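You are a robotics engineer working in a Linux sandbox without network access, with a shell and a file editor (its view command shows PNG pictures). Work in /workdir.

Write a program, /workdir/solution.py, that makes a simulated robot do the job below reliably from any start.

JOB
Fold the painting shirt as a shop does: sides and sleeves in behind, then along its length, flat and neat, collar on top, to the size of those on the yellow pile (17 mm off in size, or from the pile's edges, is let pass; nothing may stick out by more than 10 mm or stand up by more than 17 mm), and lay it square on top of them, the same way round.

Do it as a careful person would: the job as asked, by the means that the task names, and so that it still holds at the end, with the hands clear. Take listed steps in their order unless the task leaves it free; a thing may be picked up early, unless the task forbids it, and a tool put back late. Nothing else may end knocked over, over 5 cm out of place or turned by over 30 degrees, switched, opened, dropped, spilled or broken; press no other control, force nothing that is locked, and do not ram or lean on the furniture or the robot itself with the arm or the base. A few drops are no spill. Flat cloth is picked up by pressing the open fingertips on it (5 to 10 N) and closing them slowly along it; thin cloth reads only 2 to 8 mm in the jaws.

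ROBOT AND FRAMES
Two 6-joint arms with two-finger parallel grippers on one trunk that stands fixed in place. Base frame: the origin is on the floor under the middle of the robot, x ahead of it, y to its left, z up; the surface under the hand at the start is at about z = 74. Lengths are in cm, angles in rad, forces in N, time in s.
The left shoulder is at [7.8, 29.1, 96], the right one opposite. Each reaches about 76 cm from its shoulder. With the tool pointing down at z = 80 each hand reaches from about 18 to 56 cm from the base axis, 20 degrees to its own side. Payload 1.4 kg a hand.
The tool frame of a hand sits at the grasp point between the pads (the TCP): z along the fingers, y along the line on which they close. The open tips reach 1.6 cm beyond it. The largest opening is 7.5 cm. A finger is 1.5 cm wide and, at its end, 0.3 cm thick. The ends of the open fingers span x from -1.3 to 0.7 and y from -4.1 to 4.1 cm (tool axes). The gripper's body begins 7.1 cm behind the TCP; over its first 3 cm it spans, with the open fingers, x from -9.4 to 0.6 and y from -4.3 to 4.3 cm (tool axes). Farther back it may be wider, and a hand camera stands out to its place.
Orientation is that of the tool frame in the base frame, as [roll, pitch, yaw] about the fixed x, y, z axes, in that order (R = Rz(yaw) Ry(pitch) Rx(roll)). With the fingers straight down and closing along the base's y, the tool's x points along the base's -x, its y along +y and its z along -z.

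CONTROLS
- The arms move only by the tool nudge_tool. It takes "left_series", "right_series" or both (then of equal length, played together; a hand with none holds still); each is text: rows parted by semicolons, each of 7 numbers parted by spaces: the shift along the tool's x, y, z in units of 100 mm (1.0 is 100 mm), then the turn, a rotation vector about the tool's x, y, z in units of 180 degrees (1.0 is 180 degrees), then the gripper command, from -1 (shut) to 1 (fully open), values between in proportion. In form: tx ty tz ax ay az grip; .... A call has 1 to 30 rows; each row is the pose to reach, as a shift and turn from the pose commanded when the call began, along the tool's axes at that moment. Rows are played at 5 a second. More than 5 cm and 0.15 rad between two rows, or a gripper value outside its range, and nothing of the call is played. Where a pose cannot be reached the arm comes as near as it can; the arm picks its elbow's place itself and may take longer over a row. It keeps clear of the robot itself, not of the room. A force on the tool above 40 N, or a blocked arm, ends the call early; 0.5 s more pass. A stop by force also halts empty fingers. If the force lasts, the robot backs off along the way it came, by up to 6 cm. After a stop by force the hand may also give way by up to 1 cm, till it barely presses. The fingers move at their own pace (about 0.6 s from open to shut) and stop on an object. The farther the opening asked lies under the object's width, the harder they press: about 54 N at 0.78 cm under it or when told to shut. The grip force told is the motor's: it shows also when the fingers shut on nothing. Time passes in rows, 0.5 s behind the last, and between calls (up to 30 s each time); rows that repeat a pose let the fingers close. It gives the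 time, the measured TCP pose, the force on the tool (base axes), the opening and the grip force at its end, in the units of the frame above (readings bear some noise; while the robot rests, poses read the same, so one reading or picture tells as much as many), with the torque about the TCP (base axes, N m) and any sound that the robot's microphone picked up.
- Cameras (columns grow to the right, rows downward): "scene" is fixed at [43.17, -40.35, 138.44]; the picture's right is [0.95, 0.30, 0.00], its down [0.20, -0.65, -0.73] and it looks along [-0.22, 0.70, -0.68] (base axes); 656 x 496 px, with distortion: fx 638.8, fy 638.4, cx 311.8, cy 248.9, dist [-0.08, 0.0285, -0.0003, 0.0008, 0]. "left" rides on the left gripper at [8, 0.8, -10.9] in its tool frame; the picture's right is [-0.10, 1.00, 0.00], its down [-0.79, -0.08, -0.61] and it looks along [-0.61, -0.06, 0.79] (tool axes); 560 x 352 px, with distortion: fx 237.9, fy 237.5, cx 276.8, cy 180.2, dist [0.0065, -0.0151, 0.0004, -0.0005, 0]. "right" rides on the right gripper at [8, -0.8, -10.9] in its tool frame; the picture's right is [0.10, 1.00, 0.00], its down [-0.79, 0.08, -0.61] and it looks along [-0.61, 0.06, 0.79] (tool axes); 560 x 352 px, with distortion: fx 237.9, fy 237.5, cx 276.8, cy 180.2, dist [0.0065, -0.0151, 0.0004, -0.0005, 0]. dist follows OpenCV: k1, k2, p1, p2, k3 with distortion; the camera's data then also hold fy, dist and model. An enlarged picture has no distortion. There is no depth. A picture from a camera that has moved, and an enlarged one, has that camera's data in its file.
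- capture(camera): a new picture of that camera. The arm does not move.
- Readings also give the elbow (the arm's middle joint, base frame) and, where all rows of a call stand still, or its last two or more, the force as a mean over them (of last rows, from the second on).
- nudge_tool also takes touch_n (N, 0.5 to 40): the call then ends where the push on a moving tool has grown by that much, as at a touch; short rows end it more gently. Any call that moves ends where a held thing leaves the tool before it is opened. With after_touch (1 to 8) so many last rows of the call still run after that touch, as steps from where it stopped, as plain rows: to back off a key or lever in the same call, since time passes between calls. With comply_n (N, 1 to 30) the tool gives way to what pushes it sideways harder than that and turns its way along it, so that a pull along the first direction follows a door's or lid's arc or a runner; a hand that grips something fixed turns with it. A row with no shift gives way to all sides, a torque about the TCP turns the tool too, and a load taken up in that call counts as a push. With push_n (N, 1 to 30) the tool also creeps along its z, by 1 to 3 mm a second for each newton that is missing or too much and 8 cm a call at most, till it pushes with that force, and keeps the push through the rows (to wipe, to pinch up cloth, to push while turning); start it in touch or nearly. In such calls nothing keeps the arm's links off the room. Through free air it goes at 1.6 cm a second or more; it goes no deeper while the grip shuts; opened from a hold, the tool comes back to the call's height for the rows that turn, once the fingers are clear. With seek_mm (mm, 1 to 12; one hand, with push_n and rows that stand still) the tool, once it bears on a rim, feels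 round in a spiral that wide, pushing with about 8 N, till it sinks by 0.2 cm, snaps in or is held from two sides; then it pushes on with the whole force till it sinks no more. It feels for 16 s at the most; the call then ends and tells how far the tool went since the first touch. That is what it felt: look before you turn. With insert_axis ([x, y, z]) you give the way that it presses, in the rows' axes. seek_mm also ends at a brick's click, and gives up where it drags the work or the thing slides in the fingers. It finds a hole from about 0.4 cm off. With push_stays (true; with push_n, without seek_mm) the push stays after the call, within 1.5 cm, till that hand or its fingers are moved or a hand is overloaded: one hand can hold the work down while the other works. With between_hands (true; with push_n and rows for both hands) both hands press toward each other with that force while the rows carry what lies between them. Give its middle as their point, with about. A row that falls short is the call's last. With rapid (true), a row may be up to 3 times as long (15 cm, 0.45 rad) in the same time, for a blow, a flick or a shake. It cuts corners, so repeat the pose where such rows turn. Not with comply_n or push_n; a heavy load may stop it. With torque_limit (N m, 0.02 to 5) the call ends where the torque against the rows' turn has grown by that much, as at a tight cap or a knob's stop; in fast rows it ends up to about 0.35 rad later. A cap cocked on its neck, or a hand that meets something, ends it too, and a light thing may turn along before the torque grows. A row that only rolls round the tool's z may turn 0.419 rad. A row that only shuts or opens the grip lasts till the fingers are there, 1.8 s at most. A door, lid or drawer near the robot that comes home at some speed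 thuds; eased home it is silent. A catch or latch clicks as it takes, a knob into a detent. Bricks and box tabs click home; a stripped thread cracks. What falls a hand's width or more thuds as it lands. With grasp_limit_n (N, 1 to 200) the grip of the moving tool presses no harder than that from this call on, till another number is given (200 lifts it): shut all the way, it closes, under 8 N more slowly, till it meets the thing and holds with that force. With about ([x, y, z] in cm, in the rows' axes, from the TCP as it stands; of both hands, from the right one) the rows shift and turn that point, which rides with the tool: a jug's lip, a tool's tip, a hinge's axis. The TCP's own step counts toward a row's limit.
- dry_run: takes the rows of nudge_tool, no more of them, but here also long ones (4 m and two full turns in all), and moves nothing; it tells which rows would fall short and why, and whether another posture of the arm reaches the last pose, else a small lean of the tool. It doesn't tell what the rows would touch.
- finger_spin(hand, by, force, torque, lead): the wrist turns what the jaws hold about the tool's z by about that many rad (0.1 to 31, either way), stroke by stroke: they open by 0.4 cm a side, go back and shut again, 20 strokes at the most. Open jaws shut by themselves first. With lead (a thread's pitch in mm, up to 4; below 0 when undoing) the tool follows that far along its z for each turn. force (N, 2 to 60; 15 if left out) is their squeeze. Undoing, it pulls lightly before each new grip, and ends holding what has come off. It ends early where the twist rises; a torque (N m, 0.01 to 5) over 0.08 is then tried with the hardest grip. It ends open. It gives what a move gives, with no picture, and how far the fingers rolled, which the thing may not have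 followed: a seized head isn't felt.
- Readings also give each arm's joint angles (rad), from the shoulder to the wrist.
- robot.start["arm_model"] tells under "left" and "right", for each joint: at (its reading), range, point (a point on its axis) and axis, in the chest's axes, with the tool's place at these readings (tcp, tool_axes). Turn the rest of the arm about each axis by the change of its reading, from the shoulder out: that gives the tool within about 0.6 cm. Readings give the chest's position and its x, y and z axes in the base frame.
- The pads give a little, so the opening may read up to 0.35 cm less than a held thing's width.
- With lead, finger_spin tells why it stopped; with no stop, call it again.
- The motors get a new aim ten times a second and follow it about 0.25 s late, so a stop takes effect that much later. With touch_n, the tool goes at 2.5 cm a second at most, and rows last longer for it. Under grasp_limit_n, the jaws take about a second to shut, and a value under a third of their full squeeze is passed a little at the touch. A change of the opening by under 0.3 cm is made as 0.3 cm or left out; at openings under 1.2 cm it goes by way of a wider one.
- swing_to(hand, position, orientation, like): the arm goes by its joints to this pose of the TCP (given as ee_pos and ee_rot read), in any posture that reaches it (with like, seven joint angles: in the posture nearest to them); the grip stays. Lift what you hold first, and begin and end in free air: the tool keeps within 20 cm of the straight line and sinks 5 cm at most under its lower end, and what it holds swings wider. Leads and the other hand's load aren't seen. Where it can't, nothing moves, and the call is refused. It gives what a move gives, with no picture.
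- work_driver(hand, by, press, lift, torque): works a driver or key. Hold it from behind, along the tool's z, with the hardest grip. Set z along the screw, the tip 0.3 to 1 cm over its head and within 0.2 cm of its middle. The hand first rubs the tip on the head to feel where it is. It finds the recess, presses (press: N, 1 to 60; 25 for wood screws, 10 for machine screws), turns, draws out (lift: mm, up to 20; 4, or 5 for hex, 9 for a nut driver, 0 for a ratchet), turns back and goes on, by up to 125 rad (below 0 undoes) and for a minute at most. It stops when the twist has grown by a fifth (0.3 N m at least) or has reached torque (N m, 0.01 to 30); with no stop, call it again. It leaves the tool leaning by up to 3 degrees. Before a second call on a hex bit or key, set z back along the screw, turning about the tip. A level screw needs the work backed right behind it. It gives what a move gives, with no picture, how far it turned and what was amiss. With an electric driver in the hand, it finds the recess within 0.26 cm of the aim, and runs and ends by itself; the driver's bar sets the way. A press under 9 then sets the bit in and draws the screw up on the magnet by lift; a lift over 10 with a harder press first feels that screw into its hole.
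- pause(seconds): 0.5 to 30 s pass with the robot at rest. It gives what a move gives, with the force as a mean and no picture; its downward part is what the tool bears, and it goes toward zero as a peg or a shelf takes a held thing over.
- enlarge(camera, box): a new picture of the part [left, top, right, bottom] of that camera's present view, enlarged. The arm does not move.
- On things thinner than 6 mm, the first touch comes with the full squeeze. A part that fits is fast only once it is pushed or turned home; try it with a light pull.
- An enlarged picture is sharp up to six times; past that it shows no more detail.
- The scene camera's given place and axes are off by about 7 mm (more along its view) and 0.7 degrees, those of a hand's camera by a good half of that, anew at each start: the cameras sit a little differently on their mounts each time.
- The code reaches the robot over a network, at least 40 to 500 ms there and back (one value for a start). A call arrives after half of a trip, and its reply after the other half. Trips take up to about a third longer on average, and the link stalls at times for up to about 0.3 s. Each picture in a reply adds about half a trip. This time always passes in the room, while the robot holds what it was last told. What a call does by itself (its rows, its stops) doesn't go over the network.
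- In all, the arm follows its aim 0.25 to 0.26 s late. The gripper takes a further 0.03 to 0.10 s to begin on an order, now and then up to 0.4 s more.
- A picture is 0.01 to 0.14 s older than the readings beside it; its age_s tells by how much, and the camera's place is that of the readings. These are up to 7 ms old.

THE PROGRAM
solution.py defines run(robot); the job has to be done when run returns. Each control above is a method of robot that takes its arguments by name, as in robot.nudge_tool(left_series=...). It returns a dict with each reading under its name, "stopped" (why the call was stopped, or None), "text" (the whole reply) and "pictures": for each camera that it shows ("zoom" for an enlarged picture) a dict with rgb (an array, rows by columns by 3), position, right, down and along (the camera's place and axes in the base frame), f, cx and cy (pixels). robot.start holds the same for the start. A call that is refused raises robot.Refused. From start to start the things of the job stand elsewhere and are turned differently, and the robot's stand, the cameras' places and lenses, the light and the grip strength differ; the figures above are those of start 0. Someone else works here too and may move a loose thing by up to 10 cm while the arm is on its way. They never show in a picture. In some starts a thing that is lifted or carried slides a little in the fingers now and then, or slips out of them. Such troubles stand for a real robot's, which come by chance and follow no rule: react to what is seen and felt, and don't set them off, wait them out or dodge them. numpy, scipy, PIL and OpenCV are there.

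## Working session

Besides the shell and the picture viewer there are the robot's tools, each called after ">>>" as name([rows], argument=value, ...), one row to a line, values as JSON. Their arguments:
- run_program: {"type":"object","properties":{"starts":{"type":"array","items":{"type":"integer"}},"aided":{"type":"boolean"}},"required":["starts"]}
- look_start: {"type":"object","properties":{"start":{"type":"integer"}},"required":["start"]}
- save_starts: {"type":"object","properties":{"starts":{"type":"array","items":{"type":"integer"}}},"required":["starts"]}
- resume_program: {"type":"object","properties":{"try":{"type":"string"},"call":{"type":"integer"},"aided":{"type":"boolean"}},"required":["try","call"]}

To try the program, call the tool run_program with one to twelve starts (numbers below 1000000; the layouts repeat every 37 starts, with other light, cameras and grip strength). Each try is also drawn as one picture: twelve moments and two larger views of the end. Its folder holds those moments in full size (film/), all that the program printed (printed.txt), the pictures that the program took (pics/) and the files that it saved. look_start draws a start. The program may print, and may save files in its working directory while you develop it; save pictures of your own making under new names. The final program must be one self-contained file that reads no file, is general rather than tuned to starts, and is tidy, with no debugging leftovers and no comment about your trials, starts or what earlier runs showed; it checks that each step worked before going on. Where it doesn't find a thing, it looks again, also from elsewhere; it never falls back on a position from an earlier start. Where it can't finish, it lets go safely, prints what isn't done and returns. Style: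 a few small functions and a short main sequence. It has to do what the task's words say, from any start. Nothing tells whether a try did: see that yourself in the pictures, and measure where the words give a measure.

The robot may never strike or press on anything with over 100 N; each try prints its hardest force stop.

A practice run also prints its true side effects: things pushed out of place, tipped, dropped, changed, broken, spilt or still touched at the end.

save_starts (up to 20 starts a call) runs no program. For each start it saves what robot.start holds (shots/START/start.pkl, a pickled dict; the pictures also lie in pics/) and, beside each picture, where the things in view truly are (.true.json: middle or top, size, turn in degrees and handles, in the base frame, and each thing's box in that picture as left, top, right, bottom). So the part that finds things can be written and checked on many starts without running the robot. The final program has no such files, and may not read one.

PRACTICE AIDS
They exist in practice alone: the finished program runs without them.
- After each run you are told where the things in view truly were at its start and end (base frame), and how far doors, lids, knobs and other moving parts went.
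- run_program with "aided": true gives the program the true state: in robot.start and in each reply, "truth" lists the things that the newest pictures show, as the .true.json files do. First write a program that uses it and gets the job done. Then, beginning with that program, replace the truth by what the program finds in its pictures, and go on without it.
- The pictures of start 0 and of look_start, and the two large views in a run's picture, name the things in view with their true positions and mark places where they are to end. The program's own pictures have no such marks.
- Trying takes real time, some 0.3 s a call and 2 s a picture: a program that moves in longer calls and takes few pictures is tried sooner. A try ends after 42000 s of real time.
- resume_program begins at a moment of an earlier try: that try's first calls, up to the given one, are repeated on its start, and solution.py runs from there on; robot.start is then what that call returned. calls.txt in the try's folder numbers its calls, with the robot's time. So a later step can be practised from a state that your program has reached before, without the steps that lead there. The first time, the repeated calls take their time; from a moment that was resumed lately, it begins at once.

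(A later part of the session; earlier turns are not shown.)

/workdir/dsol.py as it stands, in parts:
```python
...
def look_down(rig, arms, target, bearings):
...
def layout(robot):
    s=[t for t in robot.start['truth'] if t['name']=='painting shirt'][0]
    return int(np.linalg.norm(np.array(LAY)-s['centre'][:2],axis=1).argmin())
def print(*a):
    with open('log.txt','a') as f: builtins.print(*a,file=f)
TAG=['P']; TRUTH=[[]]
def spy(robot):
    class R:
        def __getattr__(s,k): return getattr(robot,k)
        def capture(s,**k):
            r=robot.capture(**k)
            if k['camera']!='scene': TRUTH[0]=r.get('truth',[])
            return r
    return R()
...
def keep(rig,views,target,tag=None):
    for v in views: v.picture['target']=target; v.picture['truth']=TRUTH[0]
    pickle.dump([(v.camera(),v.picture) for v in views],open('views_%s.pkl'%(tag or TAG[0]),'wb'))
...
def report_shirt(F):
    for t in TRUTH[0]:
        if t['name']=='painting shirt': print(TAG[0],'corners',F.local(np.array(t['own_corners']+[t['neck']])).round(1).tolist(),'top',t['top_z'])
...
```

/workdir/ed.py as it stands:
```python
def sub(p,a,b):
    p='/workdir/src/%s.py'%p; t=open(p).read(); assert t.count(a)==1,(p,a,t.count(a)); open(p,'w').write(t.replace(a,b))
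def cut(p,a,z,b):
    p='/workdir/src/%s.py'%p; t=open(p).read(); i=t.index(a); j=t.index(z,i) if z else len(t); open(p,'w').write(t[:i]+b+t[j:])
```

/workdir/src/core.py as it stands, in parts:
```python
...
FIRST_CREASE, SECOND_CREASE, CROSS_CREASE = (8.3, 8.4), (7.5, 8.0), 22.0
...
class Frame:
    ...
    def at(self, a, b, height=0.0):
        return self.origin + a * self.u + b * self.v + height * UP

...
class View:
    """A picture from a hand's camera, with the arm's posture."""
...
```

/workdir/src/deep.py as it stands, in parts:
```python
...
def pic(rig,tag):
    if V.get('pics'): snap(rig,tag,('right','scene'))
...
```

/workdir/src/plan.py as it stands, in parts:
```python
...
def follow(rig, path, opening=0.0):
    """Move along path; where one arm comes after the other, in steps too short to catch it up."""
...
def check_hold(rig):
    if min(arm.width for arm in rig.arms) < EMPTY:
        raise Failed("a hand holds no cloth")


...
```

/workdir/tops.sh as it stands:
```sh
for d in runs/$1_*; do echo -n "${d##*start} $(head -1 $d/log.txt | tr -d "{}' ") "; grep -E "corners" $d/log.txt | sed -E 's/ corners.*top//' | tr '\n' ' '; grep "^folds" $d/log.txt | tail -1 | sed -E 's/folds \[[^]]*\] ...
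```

```bash
cd /workdir && cat src/see.py; for f in dbg deep e1 e1_plain r3; do echo "#### $f"; cat src/$f.py; done; cat build.py final.py dbuild.sh q.sh
```

```text
# ----------------------------------------------------------------- finding

def look(rig, arm, postures):
    views = [View(rig, arm) for joints in postures if travel(rig, arm, joints)]
    park(rig)
    return views


def look_down(rig, arms, target, bearings):
    set_opening(rig, arms, OPEN)
    views = [view for arm in arms
             for view in look(rig, arm, [arm.solve_top_view(target, bearing, 50) for bearing in bearings])]
    if not views:
        raise Failed("no camera could be brought over the table")
    keep(rig, views, target)  #DEBUG
    rig.scene = scene(rig)
    return views


def rough_place(points, outline):
    """The frame in which this outline meets the most edge points."""
    size = 200
    cells = np.round(points[:, :2] + [40, 100]).astype(int)
    cells = cells[((cells >= 0) & (cells < size)).all(1)]
    empty = np.ones((size, size), bool)
    empty[cells[:, 0], cells[:, 1]] = False
    near = np.exp(-(ndi.distance_transform_edt(empty) / 2.0) ** 2).astype(np.float32)
    best = []
    for angle in np.arange(-180, 180, 4) * DEGREE:
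        corners = outline @ turn(UP * angle)[:2, :2].T + 50
        stencil = cv2.polylines(np.zeros((101, 101), np.float32),
                                [np.int32(corners[:, ::-1].round())], True, 1.0)
        score = cv2.filter2D(near, -1, stencil / stencil.sum(), borderType=cv2.BORDER_CONSTANT)
        x, y = np.unravel_index(score.argmax(), score.shape)
        best.append((score.max(), x - 40.0, y - 100.0, angle))
    return Frame(*max(best)[1:])


def outline_miss(sights, camera, frame):
    """How far each line of sight misses the spread shirt's outline, in hand-camera pixels."""
    points = on_plane(sights, camera, CLOTH)
    return outside(frame.local(points), OUTLINE) * 240 / np.linalg.norm(points - camera[0], axis=1)


def calibrate(rig, views, shirt):
    """Fit the spread shirt's place and the errors of both arms; also gives the median miss."""
    def view_term(view):
        sights = thin(view.edges[abs(outline_miss(view.edges, view.camera(), shirt)) < 40], 60)
        return lambda x: outline_miss(sights, view.camera(x[3:27] + np.r_[x[27:], np.zeros(18)]), Frame(*x[:3]))

    def tip_term(arm):
        sights = fingertip_sights([view.picture for view in views if view.arm is arm])

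        def miss(x):
            seen = (np.array([[0.3, -3.9, 0], [0.3, 3.9, 0]]) - arm.eye - x[:3]) @ turn(x[3:]) @ arm.view
            return 240 * (seen[:, :2] / seen[:, 2:] - sights[:, :2]).ravel()
        return miss

    own = {arm: 3 + 24 * i + np.arange(24) for i, arm in enumerate(rig.arms)}
    terms = [(np.r_[0:3, own[view.arm], 51 + 6 * i:57 + 6 * i], view_term(view)) for i, view in enumerate(views)]
    terms += [(own[arm][12:18], tip_term(arm)) for arm in rig.arms]
    play = np.tile(DEGREE * np.array([0.17, 0.12, 0.17, 0.27, 0.18, 0.25]), len(views))
    x = robust_fit(terms, np.r_[shirt.values(), USUAL_ERRORS, USUAL_ERRORS, 0 * play],
                   np.r_[50, 50, 1, ERROR_SPREAD, ERROR_SPREAD, play], (20, 10, 5, 3, 2, 1.5, 1.5))
    for arm in rig.arms:
        arm.errors = x[own[arm]]
        print(arm.name, ((arm.errors - USUAL_ERRORS) / ERROR_SPREAD).round(1).tolist())  #DEBUG
    print("miss", np.round([np.median(abs(f(x[i]))) for i, f in terms], 1).tolist(), np.std(x[51:] / play).round(2))  #DEBUG
    return Frame(*x[:3]), np.median(abs(np.concatenate([term(x[index]) for index, term in terms])))


def find_shirt(rig):
    """Look at the spread shirt from many postures, which also tells the errors of both arms."""
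    points = [on_plane(edge_sights(p), given_pose(p), CLOTH) for p in rig.robot.start["pictures"].values()]
    shirt = rough_place(np.concatenate(points), OUTLINE)
    park(rig)
    for _ in range(3):
        middle, views = shirt.at(23, 0), []
        for arm in rig.arms:
            views += look(rig, arm, [arm.solve_view(middle + [-back, out * arm.side, up], middle, roll)
                                     for back, out, up, roll in OUTLOOKS])
        if min(sum(view.arm is arm and len(view.edges) > 100 for view in views) for arm in rig.arms) >= 5:
            shirt, miss = calibrate(rig, views, shirt)
            if miss < 1.5:
                return shirt
        views = look_down(rig, rig.arms, np.array([42.0, 0.0, TABLE]), (0.0, np.pi / 2))
        shirt = rough_place(edge_points(views, CLOTH), OUTLINE)
    raise Failed("the spread shirt was not found")


def fit_pile(views, top, layers):
    """The place of the pile's top shirt, near top, and how far the outline misses."""
    heights = LAYERS[:layers]
    eyes = eye_points(views, heights[-1] + 0.5, top.origin)
    close = outside(top.local(edge_points(views, heights[-1])), FOLDED) < 4
    if eyes is None or close.sum() < 100:
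        return top, np.inf
    points = [edge_points(views, height)[close] for height in heights]

    def places(x):
        return [Frame(*x[:3]).moved(*offset) for offset in x[3:].reshape(-1, 3)] + [Frame(*x[:3])]

    def edge_miss(x):
        return np.min([outside(place.local(p), FOLDED) for place, p in zip(places(x), points)], axis=0)

    def eye_miss(x):
        return np.tile(Frame(*x).local(eyes.mean(0)) - FOLDED_EYES, 30)

    x = robust_fit([(np.arange(3 * layers), edge_miss), (np.arange(3), eye_miss)],
                   np.r_[top.values(), [0, 0, 0] * (layers - 1)],
                   np.r_[5, 5, 0.3, [0.25, 0.25, 0.015] * (layers - 1)], (3, 2, 1, 1, 0.5, 0.5))
    return Frame(*x[:3]), np.minimum(abs(edge_miss(x)), 1.5).mean()


def nearer_arm(rig, point):
    return rig.left if point[1] > 0 else rig.right


def find_pile(rig, shirt):
    """Look for the pile where it is expected, then round the table. With no shirt, that lies on it."""
    layers = 2 if shirt else 3
    for spot in ([rig.pile.origin] if rig.pile else []) + list(PILE_SEARCH):
        for _ in range(3):
            views = look_down(rig, [nearer_arm(rig, spot)], spot + 4 * UP, (0.7, -0.7))
            points = edge_points(views, LAYERS[layers - 1])
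            if shirt:
                points = points[outside(shirt.place.local(edge_points(views, CLOTH)), shirt.outline()) > 2]
            x, y, angle = rough_place(points, FOLDED).values()
            angles = angle % (np.pi / 2) + np.arange(-2, 2) * np.pi / 2
            if rig.pile:
                angles = [max(angles, key=lambda angle: np.cos(angle - rig.pile.angle))]
            pile, miss = min((fit_pile(views, Frame(x, y, angle), layers) for angle in angles), key=lambda fit: fit[1])
            report_pile(rig, pile, miss)  #DEBUG
            if miss > 0.9:
                break
            spot, last = pile.origin, spot
            if np.linalg.norm(spot - last) < 4:
                rig.pile = pile
                return
    raise Failed("the pile was not found")


class Shirt:
    """Where the shirt lies (origin in the middle of the hem), and how far in its sides are folded."""

    def __init__(self, place, folds):
        self.place, self.folds = place, folds

    def outline(self):
        def half(fold):
            if fold is None:
                return HALF
            return np.r_[[(0, fold[0]), (44.2 - 0.395 * (fold[1] - 6.4), fold[1])], HALF[5:]]
        return np.r_[half(self.folds.get(1)), (half(self.folds.get(-1))[:-1] * [1, -1])[::-1]]


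def fit_shirt(views, points, guess):
    """The shirt, folded like guess, that best meets these edge points, and how far it misses."""
    def shirt(x):
        return Shirt(Frame(*x[:3]), dict(zip(guess.folds, x[3:].reshape(-1, 2))))

    def edge_miss(x):
        return outside(shirt(x).place.local(points), shirt(x).outline())

    def eye_miss(x):
        return np.tile(Frame(*x).local(eyes.mean(0)) - EYES, 100)

    x = np.r_[guess.place.values(), np.ravel(list(guess.folds.values()))]
    points = points[edge_miss(x) < 6]
    eyes = eye_points(views, CLOTH + 0.4 * len(guess.folds), guess.place.at(*EYES))
    if eyes is None or len(points) < 100:
        return guess, np.inf
    x = robust_fit([(np.arange(len(x)), edge_miss), (np.arange(3), eye_miss)], x,
                   np.r_[5, 5, 0.2, [2] * (len(x) - 3)], (4, 3, 2, 1, 1, 0.5, 0.5))
    print('folds', x[:2].round(1), np.degrees(x[2]).round(1), list(guess.folds), x[3:].round(1), 'eyes', Frame(*x[:3]).local(eyes.mean(0)).round(1), np.percentile(edge_miss(x), [2, 25, 75, 98]).round(1))  #DEBUG
    return shirt(x), np.minimum(abs(edge_miss(x)), 3).mean()


def measure_shirt(rig, expected):
    """Look at the shirt from above; if it is not where it was expected, look again where it is."""
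    for _ in range(3):
        views = look_down(rig, rig.arms, expected.place.at(22, 0), (expected.place.angle + np.pi / 2,))
        points = edge_points(views, CLOTH + 0.2 * len(expected.folds))
        points = points[outside(rig.pile.local(edge_points(views, LAYERS[0])), FOLDED) > 4]
        shirt, miss = fit_shirt(views, points, expected)
        if miss < 0.9:
            return shirt
        expected = Shirt(rough_place(points, expected.outline()), expected.folds)
    raise Failed("the shirt does not lie flat")
#### dbg


import pickle, time, builtins
def true_frame(truth):
    s=[t for t in truth if t['name']=='painting shirt'][0]
    c=np.array(s['own_corners']); hm=(c[0]+c[1])/2; v=c[3]-c[2]+c[0]-c[1]
    return Frame(hm[0],hm[1],np.arctan2(-v[0],v[1]))
LAY=[(44.9,9.9),(42.0,-0.6),(46.4,-3.0),(43.5,-10.2),(51.6,15.1),(52.3,-6.6),(46.9,5.5),(44.4,13.0),(47.2,1.3),(44.8,6.5),(43.8,2.5),(46.8,12.1),(42.5,4.7),(49.1,2.1),(47.1,0.0),(46.0,-1.4),(46.9,1.8),(46.2,0.1),(52.3,10.9),(50.9,6.9),(42.2,13.9),(50.7,8.5),(45.9,0.9),(43.9,2.6),(47.0,6.8),(43.1,6.0),(43.3,2.0),(46.9,2.2),(43.6,4.6),(43.9,6.9),(43.3,-2.7),(46.0,4.4),(45.7,1.2),(47.6,-4.3),(43.5,11.2),(52.8,6.2),(50.1,7.1)]
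def layout(robot):
    s=[t for t in robot.start['truth'] if t['name']=='painting shirt'][0]
    return int(np.linalg.norm(np.array(LAY)-s['centre'][:2],axis=1).argmin())
def print(*a):
    with open('log.txt','a') as f: builtins.print(*a,file=f)
TAG=['P']; TRUTH=[[]]
def spy(robot):
    class R:
        def __getattr__(s,k): return getattr(robot,k)
        def capture(s,**k):
            r=robot.capture(**k)
            if k['camera']!='scene': TRUTH[0]=r.get('truth',[])
            return r
    return R()
def slabs(T):
    return [Frame(*t['centre'][:2],np.radians(t['yaw']+90)) for t in sorted([t for t in T if t['name'].startswith('folded')],key=lambda t:t['centre'][2])]
def fmt(v): return '(%.1f %.1f %.0f)'%(v[0],v[1],np.degrees(v[2]))
def snap(rig,tag,cams=('scene','left','right')):
    for c in cams: cv2.imwrite('s_%s_%s.png'%(tag,c),rig.robot.capture(camera=c)['pictures'][c]['rgb'][...,::-1])
def keep(rig,views,target,tag=None):
    for v in views: v.picture['target']=target; v.picture['truth']=TRUTH[0]
    pickle.dump([(v.camera(),v.picture) for v in views],open('views_%s.pkl'%(tag or TAG[0]),'wb'))
def report_pile(rig,p,miss):
    T=slabs(TRUTH[0]); print('pile',TAG[0],fmt(p.values()),'miss %.2f'%miss,'err',T and fmt(T[-1].way_to(p)),'lower',len(T)>1 and fmt(T[1].way_to(T[0])))
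def report_shirt(F):
    for t in TRUTH[0]:
        if t['name']=='painting shirt': print(TAG[0],'corners',F.local(np.array(t['own_corners']+[t['neck']])).round(1).tolist(),'top',t['top_z'])
def save(rig,**k):
    pickle.dump(dict(arms=[vars(a) for a in rig.arms],pile=rig.pile.values(),**k),open('state_%s.pkl'%TAG[0],'wb')); print(TAG[0],'ends at',rig.t)
def resume_rig(robot):
    rig=Rig.__new__(Rig); rig.robot=robot; st=pickle.loads(STATE); rig.arms=[]
    for d in st['arms']:
        a=Arm.__new__(Arm); vars(a).update(d); a.read(robot.start); rig.arms.append(a)
    rig.left,rig.right=rig.arms; rig.t=0; rig.trunk_room=3.0; rig.pile=Frame(*st['pile'])
    return rig,st
def sides(rig,F,tag,z=9.5):
    o=[]
    for a,b in ((rig.left,-np.pi/2),(rig.right,np.pi/2)):
        P,m=min((first_postures(rig,{a:(0,l,0)},line(F.at(0,a.side*19,z),F.angle+b)) for l in (1.15,)),key=lambda f:f[1])
        up=reach(rig,{a:(a.true(P[a])[0]+14*UP,a.true(P[a])[1])},P)[0]
        if m<1.5 and travel(rig,a,up[a]):
            follow(rig,[P],OPEN); v=View(rig,a); o.append((v.camera(),v.picture)); follow(rig,[up],OPEN); park(rig)
    pickle.dump((o,F.values()),open('side_%s.pkl'%tag,'wb'))
#### deep

def shut(rig,arms,opening):
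    widths = np.r_[np.arange(opening, 0, -0.7)[1:], 0]
    rig.play({arm: [(arm.shifted(arm.aim, UP * 0.03 * (i % 2)), width) for i, width in enumerate(widths, 1)] for arm in arms})
def pic(rig,tag):
    if V.get('pics'): snap(rig,tag,('right','scene'))
def deep_pinch(rig, path):
    postures = path[0]; opening=V['bite'][0]
    poses = {arm: arm.true(joints) for arm, joints in postures.items()}
    approach(rig, poses, postures, opening)
    follow(rig, [shifted(postures, height * UP) for height in (4, 2.5)], opening)
    free = {arm: arm.force[2] for arm in postures}
    touch = {arm: arm.shifted(postures[arm], (poses[arm][0] - arm.pose()[0]) * [0.7, 0.7, 0] + 0.35 * UP) for arm in postures}
    for i,opening in enumerate(V['bite']):
        if i:
            up=shifted(touch,V['up']*UP); follow(rig,[touch,up,up]); follow(rig,[up]*4,opening); pic(rig,'b%d'%i); follow(rig,[shifted(touch,h*UP) for h in (3,1.5)],opening)
        press(rig, touch, 10, free, opening); shut(rig,touch,opening); pic(rig,'b%ds'%i)
        print('shut', rig.t, *['%s %.2f %s' % (a.name, a.width, (a.pose()[0] - poses[a][0]).round(1)) for a in postures])
    check_hold(rig)
def hanging(shirt): return V['hang']
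def laying_keys(pile, shirt):
    d=V['deep']; c=np.clip((35.5-d - pile.origin[0]) / 6, 0, 1)
    low = np.array([-2.7+d, 9.7, 0.4]) + c * np.array([0, 1, -0.2])
    end = np.array([-8.7+d, V['low'], V['tilt']]) + c * np.array([1.1, 2.5, -0.4])
    return ([across(pile, *key, *hanging(shirt)) for key in ((10, 27.5-d, 0.55), (9.4, 25-d, 0.55), low)] +
            [across(pile, *key, t, V['end'][1]) for key,t in ((end,V['end'][0]), (end + [-1.3, 3, -0.1],3), ((end[0]-2.5, 14.2, 0.2),4))])
def lift_doubled(rig, shirt):
    left, right = shirt.folds[1], shirt.folds[-1]; d=V['deep']
    crease = shirt.place.moved(CROSS_CREASE, (left - right).mean() / 2, np.diff(left - right)[0] / 86)
    keys = [across(crease, 0, 0), across(crease, 0.8, 4, 0, 0.5), across(crease, 6, 22-d, 0.44, *hanging(shirt)),
            across(crease, 6, 27.5-d, 0.55, *hanging(shirt)), laying_keys(rig.pile, shirt)[0]]
    path = plan(rig, between(keys, [2, 5, 2, 10]), [cross_grips(rig, shirt)])
    deep_pinch(rig, path)
    carry(rig, path); pic(rig,'h')
    return path
def lies_well(rig): return owl_on_pile(rig, LAYERS[2] + 0.6, 8) is None or True
release0=release
def release(rig,path,opening):
    if opening==3: pic(rig,'l')
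    release0(rig,path,opening)
    if opening==3: pic(rig,'r')
#### e1

V={}
BASE=dict(cg=3.9,FIRST_CREASE=(8.6,8.8),SECOND_CREASE=(8.0,8.5))
A_=dict(CROSS_CREASE=22.6); B_=dict(CROSS_CREASE=23.3)
VAR={11:A_,16:B_,22:A_,24:B_,9:A_,14:B_,15:A_,35:B_,4:A_,2:B_,36:A_,18:B_}
def check(rig,tag):
    TAG[0]=tag; look_down(rig,[rig.right],rig.pile.at(0,0,5),(.7,-.7)); report_shirt(rig.pile)
def extra(rig): rig.pile and report_shirt(rig.pile)
main=run
def run(robot):
    robot=spy(robot); V.update(BASE); V.update(VAR.get(layout(robot),{})); print(VAR.get(layout(robot))); globals().update({k:v for k,v in V.items() if k.isupper()}); t=time.time()
    main(robot); print('real',time.time()-t)
#### e1_plain

V={}
BASE={}
VAR={}
def check(rig,tag):
    TAG[0]=tag; look_down(rig,[rig.right],rig.pile.at(0,0,5),(.7,-.7)); report_shirt(rig.pile)
def extra(rig): rig.pile and report_shirt(rig.pile)
main=run
def run(robot):
    robot=spy(robot); V.update(BASE); V.update(VAR.get(layout(robot),{})); print(VAR.get(layout(robot))); globals().update({k:v for k,v in V.items() if k.isupper()}); t=time.time()
    main(robot); print('real',time.time()-t)
#### r3

V=dict(cg=4.0,bite=(7.3,7.3),up=5,hang=(.5,(.05,0)),end=(.7,(0,0)),deep=3.2,low=6.6,tilt=.45,pics=1,CROSS_CREASE=22.0)
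def check(rig,tag):
    TAG[0]=tag; look_down(rig,[rig.right],rig.pile.at(0,0,5),(.7,-.7)); report_shirt(rig.pile)
def run(robot):
    globals().update({k:v for k,v in V.items() if k.isupper()}); print(None)
    robot=spy(robot); rig,st=resume_rig(robot); shirt=Shirt(Frame(*st['shirt'][0]),st['shirt'][1]); TAG[0]='N'; save(rig,shirt=st['shirt']); TAG[0]='L'
    attempt(rig,drape,shirt); check(rig,'C')
    if V.get('pat'): attempt(rig,pat); check(rig,'E')
"build.py parts... [state.pkl]: joins src parts into solution.py"
import sys,pickle,json,numpy as np
out=''
for p in sys.argv[1:]:
    if p.endswith('.pkl'): out+='\nSTATE=%r\n'%open(p,'rb').read()
    elif '=' in p: out+='\n'+p+'\n'
    else: out+=open(f'/workdir/src/{p}.py').read()
open('/workdir/solution.py','w').write(out)
"joins the src parts without their debug lines into solution.py"
text=''.join(open(f'/workdir/src/{p}.py').read() for p in 'core plan see job main'.split())
open('/workdir/solution.py','w').write(''.join(l for l in text.splitlines(True) if '#DEBUG' not in l))
python build.py core plan see job main dbg e1 && cp solution.py dsol.py
export OMP_NUM_THREADS=1
python fin.py $1 E 6 9; python cor.py $1 E | sed 's/CROSS_CREASE//'; python tab.py $1; python - $1 <<'Q'
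import sys,pickle,numpy as np,re
D=pickle.load(open('tab.pkl','rb'))
for n,d in D.items():
    if n[:3]==sys.argv[1]:
        log=open('runs/%s/log.txt'%n.replace('_','_start')).read(); f=list(d['folds'].values())
        print(n[4:],'f%2d'%list(d['folds'])[0],'c %.1f %.1f t %.1f'%(f[0].mean(),f[1].mean(),np.diff(f[0]+f[1])[0]),'W %.1f L %.1f'%(np.diff(d['b'])[0],np.diff(d['a'])[0]),d['grip'],*re.findall(r'^(?:Drawing|Not).*',log,re.M))
Q
date
```

```bash
cd /workdir && cat un.py fin.py sn.py; cat all.sh; nproc; free -g
```

```text
"un.py RUN: the last two hand pictures of each unaided try, rectified and centred on the packet"
import sys,glob,json,cv2,numpy as np,dsol as s
from fin import rect
from scipy import ndimage as ndi
k,h=9,15; A=[];B=[]
for d in sorted(glob.glob(f'/workdir/runs/{sys.argv[1]}_*')):
    fs=sorted(glob.glob(d+'/pics/*_right.png')+glob.glob(d+'/pics/*_left.png'))[-2:]; out=[]
    for f in fs:
        p=json.load(open(f[:-3]+'json')); p['rgb']=cv2.imread(f)[...,::-1].copy(); cam=s.given_pose(p)
        e=s.on_plane(s.eye_sights(p),cam,80.2); F=s.Frame(*np.median(e,0)[:2],0)
        for i in range(3):
            im=rect(cam,p,F,79.3,k,h+3*(i==0)); m=ndi.binary_fill_holes(s.colours(dict(rgb=im[...,::-1]))[0]); l=ndi.label(m)[0]; m=ndi.binary_erosion(l==l[l.shape[0]//2,l.shape[1]//2])
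            (x,y),(w,L),a=cv2.minAreaRect(np.argwhere(m)[:,::-1].astype(np.float32))
            while a>45: a,w,L=a-90,L,w
            while a<-45: a,w,L=a+90,L,w
            if i<2: F=F.moved((l.shape[0]/2-y)/k,(l.shape[1]/2-x)/k,-np.radians(a))
        for g,c in ((0,(0,0,255)),(1.7,(255,255,255))): cv2.rectangle(im,(int((h-1-9.45-g)*k),int((h-11.45-g)*k)),(int((h-1+9.45+g)*k),int((h+11.45+g)*k)),c)
        cv2.putText(im,'%s W%.1f L%.1f a%.0f'%(d.split('start')[-1],w/k,L/k,np.degrees(F.angle)),(2,12),0,.45,(0,0,0),1); out.append(im)
    A.append(out[0]); B.append(out[1])
for X in (A,B): X+=[A[0]*0]*(-len(X)%6)
cv2.imwrite('/workdir/pics/U.png',np.vstack([np.hstack(X[i:i+6]) for i in range(0,len(A),6) for X in ((A,B) if len(sys.argv)>2 else (A,))]))
"fin.py RUN TAG [cols] [k]: rectified views of the shirt on the pile, with its sizes"
import sys,glob,pickle,cv2,numpy as np,re
import dsol as s
from scipy import ndimage as ndi
def rect(cam,p,F,z,k,h):
    eye,view=cam; a,b=np.meshgrid(-np.arange(-h,h,1/k),-np.arange(-h+1,h-1,1/k),indexing='ij')
    X=F.origin+a[...,None]*F.u+b[...,None]*F.v; X[...,2]=z
    Y=(X-eye)@view; n=Y[...,:2]/np.maximum(Y[...,2:],1e-3); r=np.minimum((n*n).sum(-1),3); d=p['dist']; n=n*(1+d[0]*r+d[1]*r*r)[...,None]
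    return cv2.remap(p['rgb'][...,::-1].copy(),np.float32(n[...,0]*p['f']+p['cx']),np.float32(n[...,1]*p['fy']+p['cy']),cv2.INTER_CUBIC)
if __name__=='__main__':
    A=sys.argv; ims=[]; cols=int(A[3]) if len(A)>3 else 6; k=float(A[4]) if len(A)>4 else 9; h=15
    for f in sorted(glob.glob(f'/workdir/runs/{A[1]}_*/views_{A[2]}.pkl')):
        V=pickle.load(open(f,'rb')); d=f.rsplit('/',1)[0]; F=s.Frame(*pickle.load(open(d+'/state_N.pkl','rb'))['pile'])
        R=[rect(c,p,F,79.3,k,h) for c,p in V]; im=R[0].copy(); hole=ndi.binary_dilation(im.sum(2)==0,iterations=4); im[hole]=R[-1][hole]
        cv2.rectangle(im,(int((h-1-9.45)*k),int((h-11.45)*k)),(int((h-1+9.45)*k),int((h+11.45)*k)),(0,0,255)); cv2.rectangle(im,(int((h-1-11.15)*k),int((h-13.15)*k)),(int((h-1+11.15)*k),int((h+13.15)*k)),(255,255,255))
        m=s.colours(dict(rgb=im[...,::-1]))[0]; m=ndi.binary_fill_holes(m); l=ndi.label(m)[0]; m=ndi.binary_erosion(l==l[int(h*k),int(h*k)])
        T=[t for t in V[0][1]['truth'] if t['name']=='painting shirt']; top=T[0]['top_z']-78.2 if T else 0
        cv2.putText(im,'%s W%.1f L%.1f H%.1f'%(d.split('start')[-1],m.any(0).sum()/k,m.any(1).sum()/k,top),(2,12),0,.45,(0,0,0),1); ims.append(im)
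    ims+=[ims[0]*0]*(-len(ims)%cols)
    cv2.imwrite('/workdir/pics/C.png',np.vstack([np.hstack(ims[i:i+cols]) for i in range(0,len(ims),cols)]))
import sys,glob,cv2,numpy as np
d=glob.glob('/workdir/runs/%s*'%sys.argv[1])[0]; R=[]
for f in sorted(glob.glob(d+'/s_*_right.png')):
    a=cv2.resize(cv2.imread(f)[:300,80:480],(320,240),interpolation=cv2.INTER_AREA); b=cv2.resize(cv2.imread(f.replace('right','scene')),(320,240),interpolation=cv2.INTER_AREA)
    cv2.putText(a,f.split('_')[-2],(4,16),0,.6,(0,0,255),2); R.append(np.vstack([a,b]))
c=cv2.imread('/workdir/pics/C.png')[:480,:448]; R.append(np.pad(c,((0,480-len(c)),(0,0),(0,0))))
im=np.hstack(R); cv2.imwrite('/workdir/pics/SN.png',cv2.resize(im,None,fx=1990/im.shape[1],fy=1990/im.shape[1],interpolation=cv2.INTER_AREA))
export OMP_NUM_THREADS=1
python fin.py $1 E 6 9; python crop.py $1 B 12 -1 0 3.93; python crop.py $1 A 12 -1 0 3.93; python - <<'P'
import cv2,numpy as np
I=[cv2.imread('/workdir/pics/%s.png'%t) for t in 'ABC']; w=max(i.shape[1] for i in I)
cv2.imwrite('/workdir/pics/ALL.png',np.vstack([np.pad(i,((0,0),(0,w-i.shape[1]),(0,0))) for i in I]))
P
python cor.py $1 E; bash tops.sh $1 | cut -d' ' -f1,3-
for d in runs/$1_*; do echo -n "${d##*start} "; grep -h -E "^inspect|^owl|^Drawing|^Not" $d/log.txt | cut -c1-110| tr '\n' ' '; echo; done; date
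2
               total        used        free      shared  buff/cache   available
Mem:               3           0           3           0           0           3
Swap:              0           0           0
```

```bash
cd /workdir && export OMP_NUM_THREADS=1; cat cor.py tab.py; python cor.py 054 E; ls -d runs/054* runs/04[5-9]* | tr '\n' ' '; cat runs/058*/log.txt
```

```text
"cor.py RUN TAG: true corners of the packet in the true top slab's frame"
import sys,glob,pickle,numpy as np, dsol as s
from itertools import chain
allv=[]
for f in sorted(glob.glob(f'/workdir/runs/{sys.argv[1]}_*/views_{sys.argv[2]}.pkl')):
    T=pickle.load(open(f,'rb'))[0][1]['truth']; t=[t for t in T if t['name']=='painting shirt'][0]
    p=max([t for t in T if t['name'].startswith('folded')],key=lambda t:t['centre'][2]); F=s.Frame(*p['centre'][:2],np.radians(p['yaw']+90))
    c=F.local(np.array(t['corners'])); c=c[np.argsort(np.arctan2(c[:,1],c[:,0]))][[3,0,2,1]]; o=F.local(np.array(t['own_corners']+[t['neck']]))
    v=np.r_[c.ravel(),o.ravel(),t['top_z']-78.2]; allv.append(v)
    fm=lambda v:'fold %5.1f %4.1f %5.1f %5.1f | top %4.1f %4.1f %4.1f %5.1f | hem %3.0f %3.0f %3.0f %3.0f | sl %2.0f %2.0f %2.0f %2.0f | n %4.1f %4.1f | H %.1f'%tuple(v)
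    print('%3s'%f.split('/')[-2].split('start')[1],fm(v),open(f.rsplit('/',1)[0]+'/log.txt').readline().strip().replace("'",'').replace(' ','')[:50])
print('avg',fm(np.mean(allv,0))); print(' sd',fm(np.std(allv,0)))
"tab.py RUNS: features of each aided try -> tab.pkl"
import sys,glob,pickle,re,os,numpy as np,dsol as s
class W:
    def __init__(v,c,p): v.c=c; v.edges=s.edge_sights(p); v.eyes=s.eye_sights(p)
    def camera(v): return v.c
D=pickle.load(open('tab.pkl','rb')) if os.path.exists('tab.pkl') else {}
for run in sys.argv[1:]:
  for d in sorted(glob.glob(f'/workdir/runs/{run}_*')):
    n=d.split('/')[-1].replace('start','')
    if n in D: continue
    try:
        V=pickle.load(open(d+'/views_E.pkl','rb')); st=pickle.load(open(d+'/state_N.pkl','rb')); F=s.Frame(*st['pile']); log=open(d+'/log.txt').read()
        g=lambda t:np.array(eval(re.findall(r'^%s corners (.*) top'%t,log,re.M)[-1]))
        A,B,E=g('A'),g('B'),g('E')
    except Exception as e: continue
    VV=[W(*x) for x in V]
    p=F.local(s.edge_points(VV,s.LAYERS[2])); p=p[(abs(p)<s.PILE_HALF+3).all(1)]
    eye=s.eye_points(VV,80.2,F.origin,5); 
    if eye is None: continue
    ex=lambda q:np.percentile(q,(.5,99.5))
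    sh=re.findall(r'^shut \S+ left (\S+) \[(.*?)\] right (\S+) \[(.*?)\]',log,re.M)[-1]
    D[n]=dict(folds=st['shirt'][1],A=A,B=B,E=E,b=ex(p[:,1]),a=ex(p[:,0]),eye=F.local(eye).mean(0),grip=(float(sh[0]),float(sh[2])),H=float(re.findall(r'^E corners .* top (\S+)',log,re.M)[-1])-78.2,pile=st['pile'],var=log.split('\n')[0])
pickle.dump(D,open('tab.pkl','wb')); print(len(D))
1134 fold -11.4  8.0 -11.5  -8.1 | top  8.3  8.8  9.3  -8.0 | hem   8   2   8  -2 | sl  1  6  1 -6 | n  9.1 -0.2 | H 3.0 {CROSS_CREASE:23.3}
1145 fold -10.6  8.0 -11.2  -8.2 | top  7.8  9.3  8.2  -8.8 | hem  10   1   9  -3 | sl -1  5  1 -6 | n  8.8  1.5 | H 3.0 {CROSS_CREASE:23.3}
1146 fold -11.9  7.2 -11.2  -9.0 | top  6.5 10.0  8.8  -8.2 | hem   9   3   9  -4 | sl  1  5  4 -3 | n  8.5 -0.4 | H 2.9 {CROSS_CREASE:22.6}
1149 fold -10.5  9.2 -11.7  -8.9 | top  7.8  9.6  7.4 -10.1 | hem   8   4   8  -3 | sl  2  4  2 -2 | n  8.8 -1.3 | H 3.1 {CROSS_CREASE:23.3}
1151 fold -11.4  6.8 -10.0  -8.4 | top  8.6 10.4  8.1  -9.6 | hem  10   6  10  -6 | sl  2  5  2 -4 | n  9.4 -0.9 | H 2.9 {CROSS_CREASE:22.6}
1156 fold -10.2  8.8 -11.4  -8.1 | top  9.4  7.8  9.7  -9.1 | hem   8   1   7  -3 | sl  2  5  1 -0 | n  9.3 -1.2 | H 3.3 {CROSS_CREASE:22.6}
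1158 fold -10.5  8.4 -10.3  -8.8 | top  9.2  9.9 10.3 -10.9 | hem   9   5   8  -2 | sl  6  4  6 -3 | n 11.0 -0.9 | H 3.0 {CROSS_CREASE:22.6}
1161 fold -10.5  7.5 -10.4  -8.6 | top  7.3  9.7  9.0  -9.4 | hem   8   3   9  -1 | sl  2  4  1 -7 | n  9.0 -1.4 | H 2.9 {CROSS_CREASE:23.3}
1163 fold -10.8  7.7 -11.3  -8.1 | top  8.7  7.3  9.3  -8.5 | hem   9   1   8  -2 | sl  2  4  0 -8 | n  9.2 -0.8 | H 3.2 {CROSS_CREASE:23.3}
1165 fold -11.1  7.2 -11.5  -8.6 | top  9.5  6.8  7.9  -8.5 | hem  10   4   9  -5 | sl  1  6  1 -8 | n  8.8  1.4 | H 3.0 {CROSS_CREASE:23.3}
1169 fold -10.7  9.1  -9.6  -9.1 | top  6.7 10.7  9.5  -8.2 | hem   9   5  10  -3 | sl  2  5  4 -0 | n  9.1 -0.6 | H 2.9 {CROSS_CREASE:22.6}
avg fold -10.9  8.0 -10.9  -8.6 | top  8.2  9.1  8.9  -9.0 | hem   9   3   9  -3 | sl  2  5  2 -4 | n  9.2 -0.4 | H 3.0
 sd fold   0.5  0.8   0.7   0.4 | top  1.0  1.2  0.8   0.9 | hem   1   2   1   1 | sl  2  1  2  3 | n  0.6  1.0 | H 0.1
runs/045_start488 runs/045_start525 runs/045_start562 runs/045_start599 runs/045_start636 runs/045_start673 runs/045_start710 runs/045_start747 runs/045_start784 runs/045_start821 runs/045_start858 runs/045_start895 runs/046_start3707 runs/046_start3744 runs/046_start3781 runs/046_start3818 runs/046_start3855 runs/046_start3892 runs/046_start3929 runs/046_start3966 runs/046_start4003 runs/046_start4040 runs/046_start4077 runs/046_start4114 runs/047_start4148 runs/047_start4151 runs/047_start4153 runs/047_start4164 runs/047_start4170 runs/047_start4179 runs/047_start4180 runs/047_start4185 runs/047_start4188 runs/047_start4201 runs/047_start4225 runs/047_start4262 runs/048_start1122 runs/048_start1123 runs/048_start1124 runs/048_start1125 runs/048_start1126 runs/048_start1127 runs/048_start1128 runs/048_start1129 runs/048_start1130 runs/048_start1131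 runs/048_start1132 runs/048_start1133 runs/049_start4299 runs/049_start4307 runs/049_start4308 runs/049_start4314 runs/049_start4315 runs/049_start4318 runs/049_start4336 runs/049_start4352 runs/049_start4373 runs/049_start4410 runs/049_start4447 runs/049_start4484 runs/054_start1134 runs/054_start1145 runs/054_start1146 runs/054_start1149 runs/054_start1151 runs/054_start1156 runs/054_start1158 runs/054_start1161 runs/054_start1162 runs/054_start1163 runs/054_start1165 runs/054_start1169 None
N ends at 0
plan 1 0.1 0.1 0 0.0 gap 7.9
plan 1 0.8 0.8 0 0.0 gap 5.7
press left 10.00 0.4 11.1 right 10.00 1.1 12.3
STOP stopped in row 8 (left hand): the held t hing left the tool; the commanded pose is now the measured one [(1.55, [-2.0, 0.9, 3.8]), (1.52, [0.2, -0.1, 2.8])]
shut 165.9 left 0.65 [ 0.1 -0.8  0.5] right 0.70 [-0.2  0.8  0.9]
press left 10.00 0.4 13.9 right 10.00 0.9 14.1
shut 175.4 left 0.85 [ 0.4 -0.7  0.4] right 0.72 [0.3 1.  0.9]
held [(0.8, [-0.2, -0.6, -0.1]), (0.7, [-0.1, 0.3, 0.7])]
owl [-0.  -0.2  1.6]
owl [ 0.4 -1.4  1.8]
C corners [[6.4, 6.9], [2.6, -1.1], [2.8, 5.8], [0.3, -5.1], [8.7, -1.3]] top 82.0
```

View /workdir/pics/SN.png

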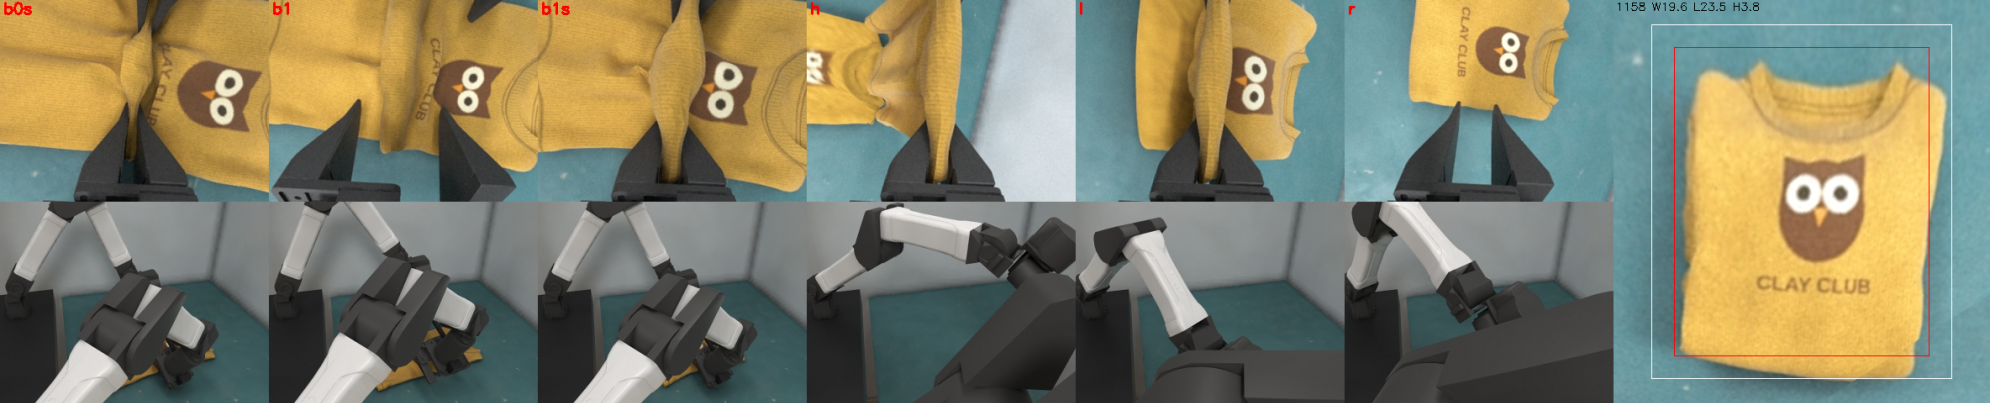

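```bash
cd /workdir && python - <<'P'
from ed import *
sub('deep',"follow(rig,[up]*4,opening); pic(rig,'b%d'%i);","follow(rig,[up]*4,opening); keep(rig,[View(rig,a) for a in rig.arms],poses[rig.left][0],'F');")
sub('deep',"    check_hold(rig)\ndef hanging","    keep(rig,[View(rig,a) for a in rig.arms],poses[rig.left][0],'G')\n    check_hold(rig)\ndef hanging")
P
cat > src/e1.py <<'P'

V={}
BASE=dict(cg=3.7,FIRST_CREASE=(8.4,8.7),SECOND_CREASE=(7.7,8.4),hang=(.5,(.15,-0.02)),end=(.7,(0,0)),low=6.6,tilt=.45,CROSS_CREASE=22.0)
A_=dict(bite=(7.3,7.3),up=3.2,deep=3.3); B_=dict(bite=(5,7.3),up=4.5,deep=3.0); C_=dict(bite=(7.3,7.3),up=4.5,deep=4.6)
VAR={11:A_,16:B_,22:C_,24:A_,9:B_,14:C_,15:A_,35:B_,4:C_,2:A_,36:B_,18:C_}
def check(rig,tag):
    TAG[0]=tag; look_down(rig,[rig.right],rig.pile.at(0,0,5),(.7,-.7)); report_shirt(rig.pile)
def extra(rig): rig.pile and report_shirt(rig.pile)
def put_pile_back(*a): pass
main=run
def run(robot):
    robot=spy(robot); V.update(BASE); V.update(VAR.get(layout(robot),{})); print(VAR.get(layout(robot))); globals().update({k:v for k,v in V.items() if k.isupper()}); t=time.time()
    main(robot); print('real',time.time()-t)
P
python build.py core plan see job main dbg deep e1 && python -c "import solution"
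```

```text
(no output)
```

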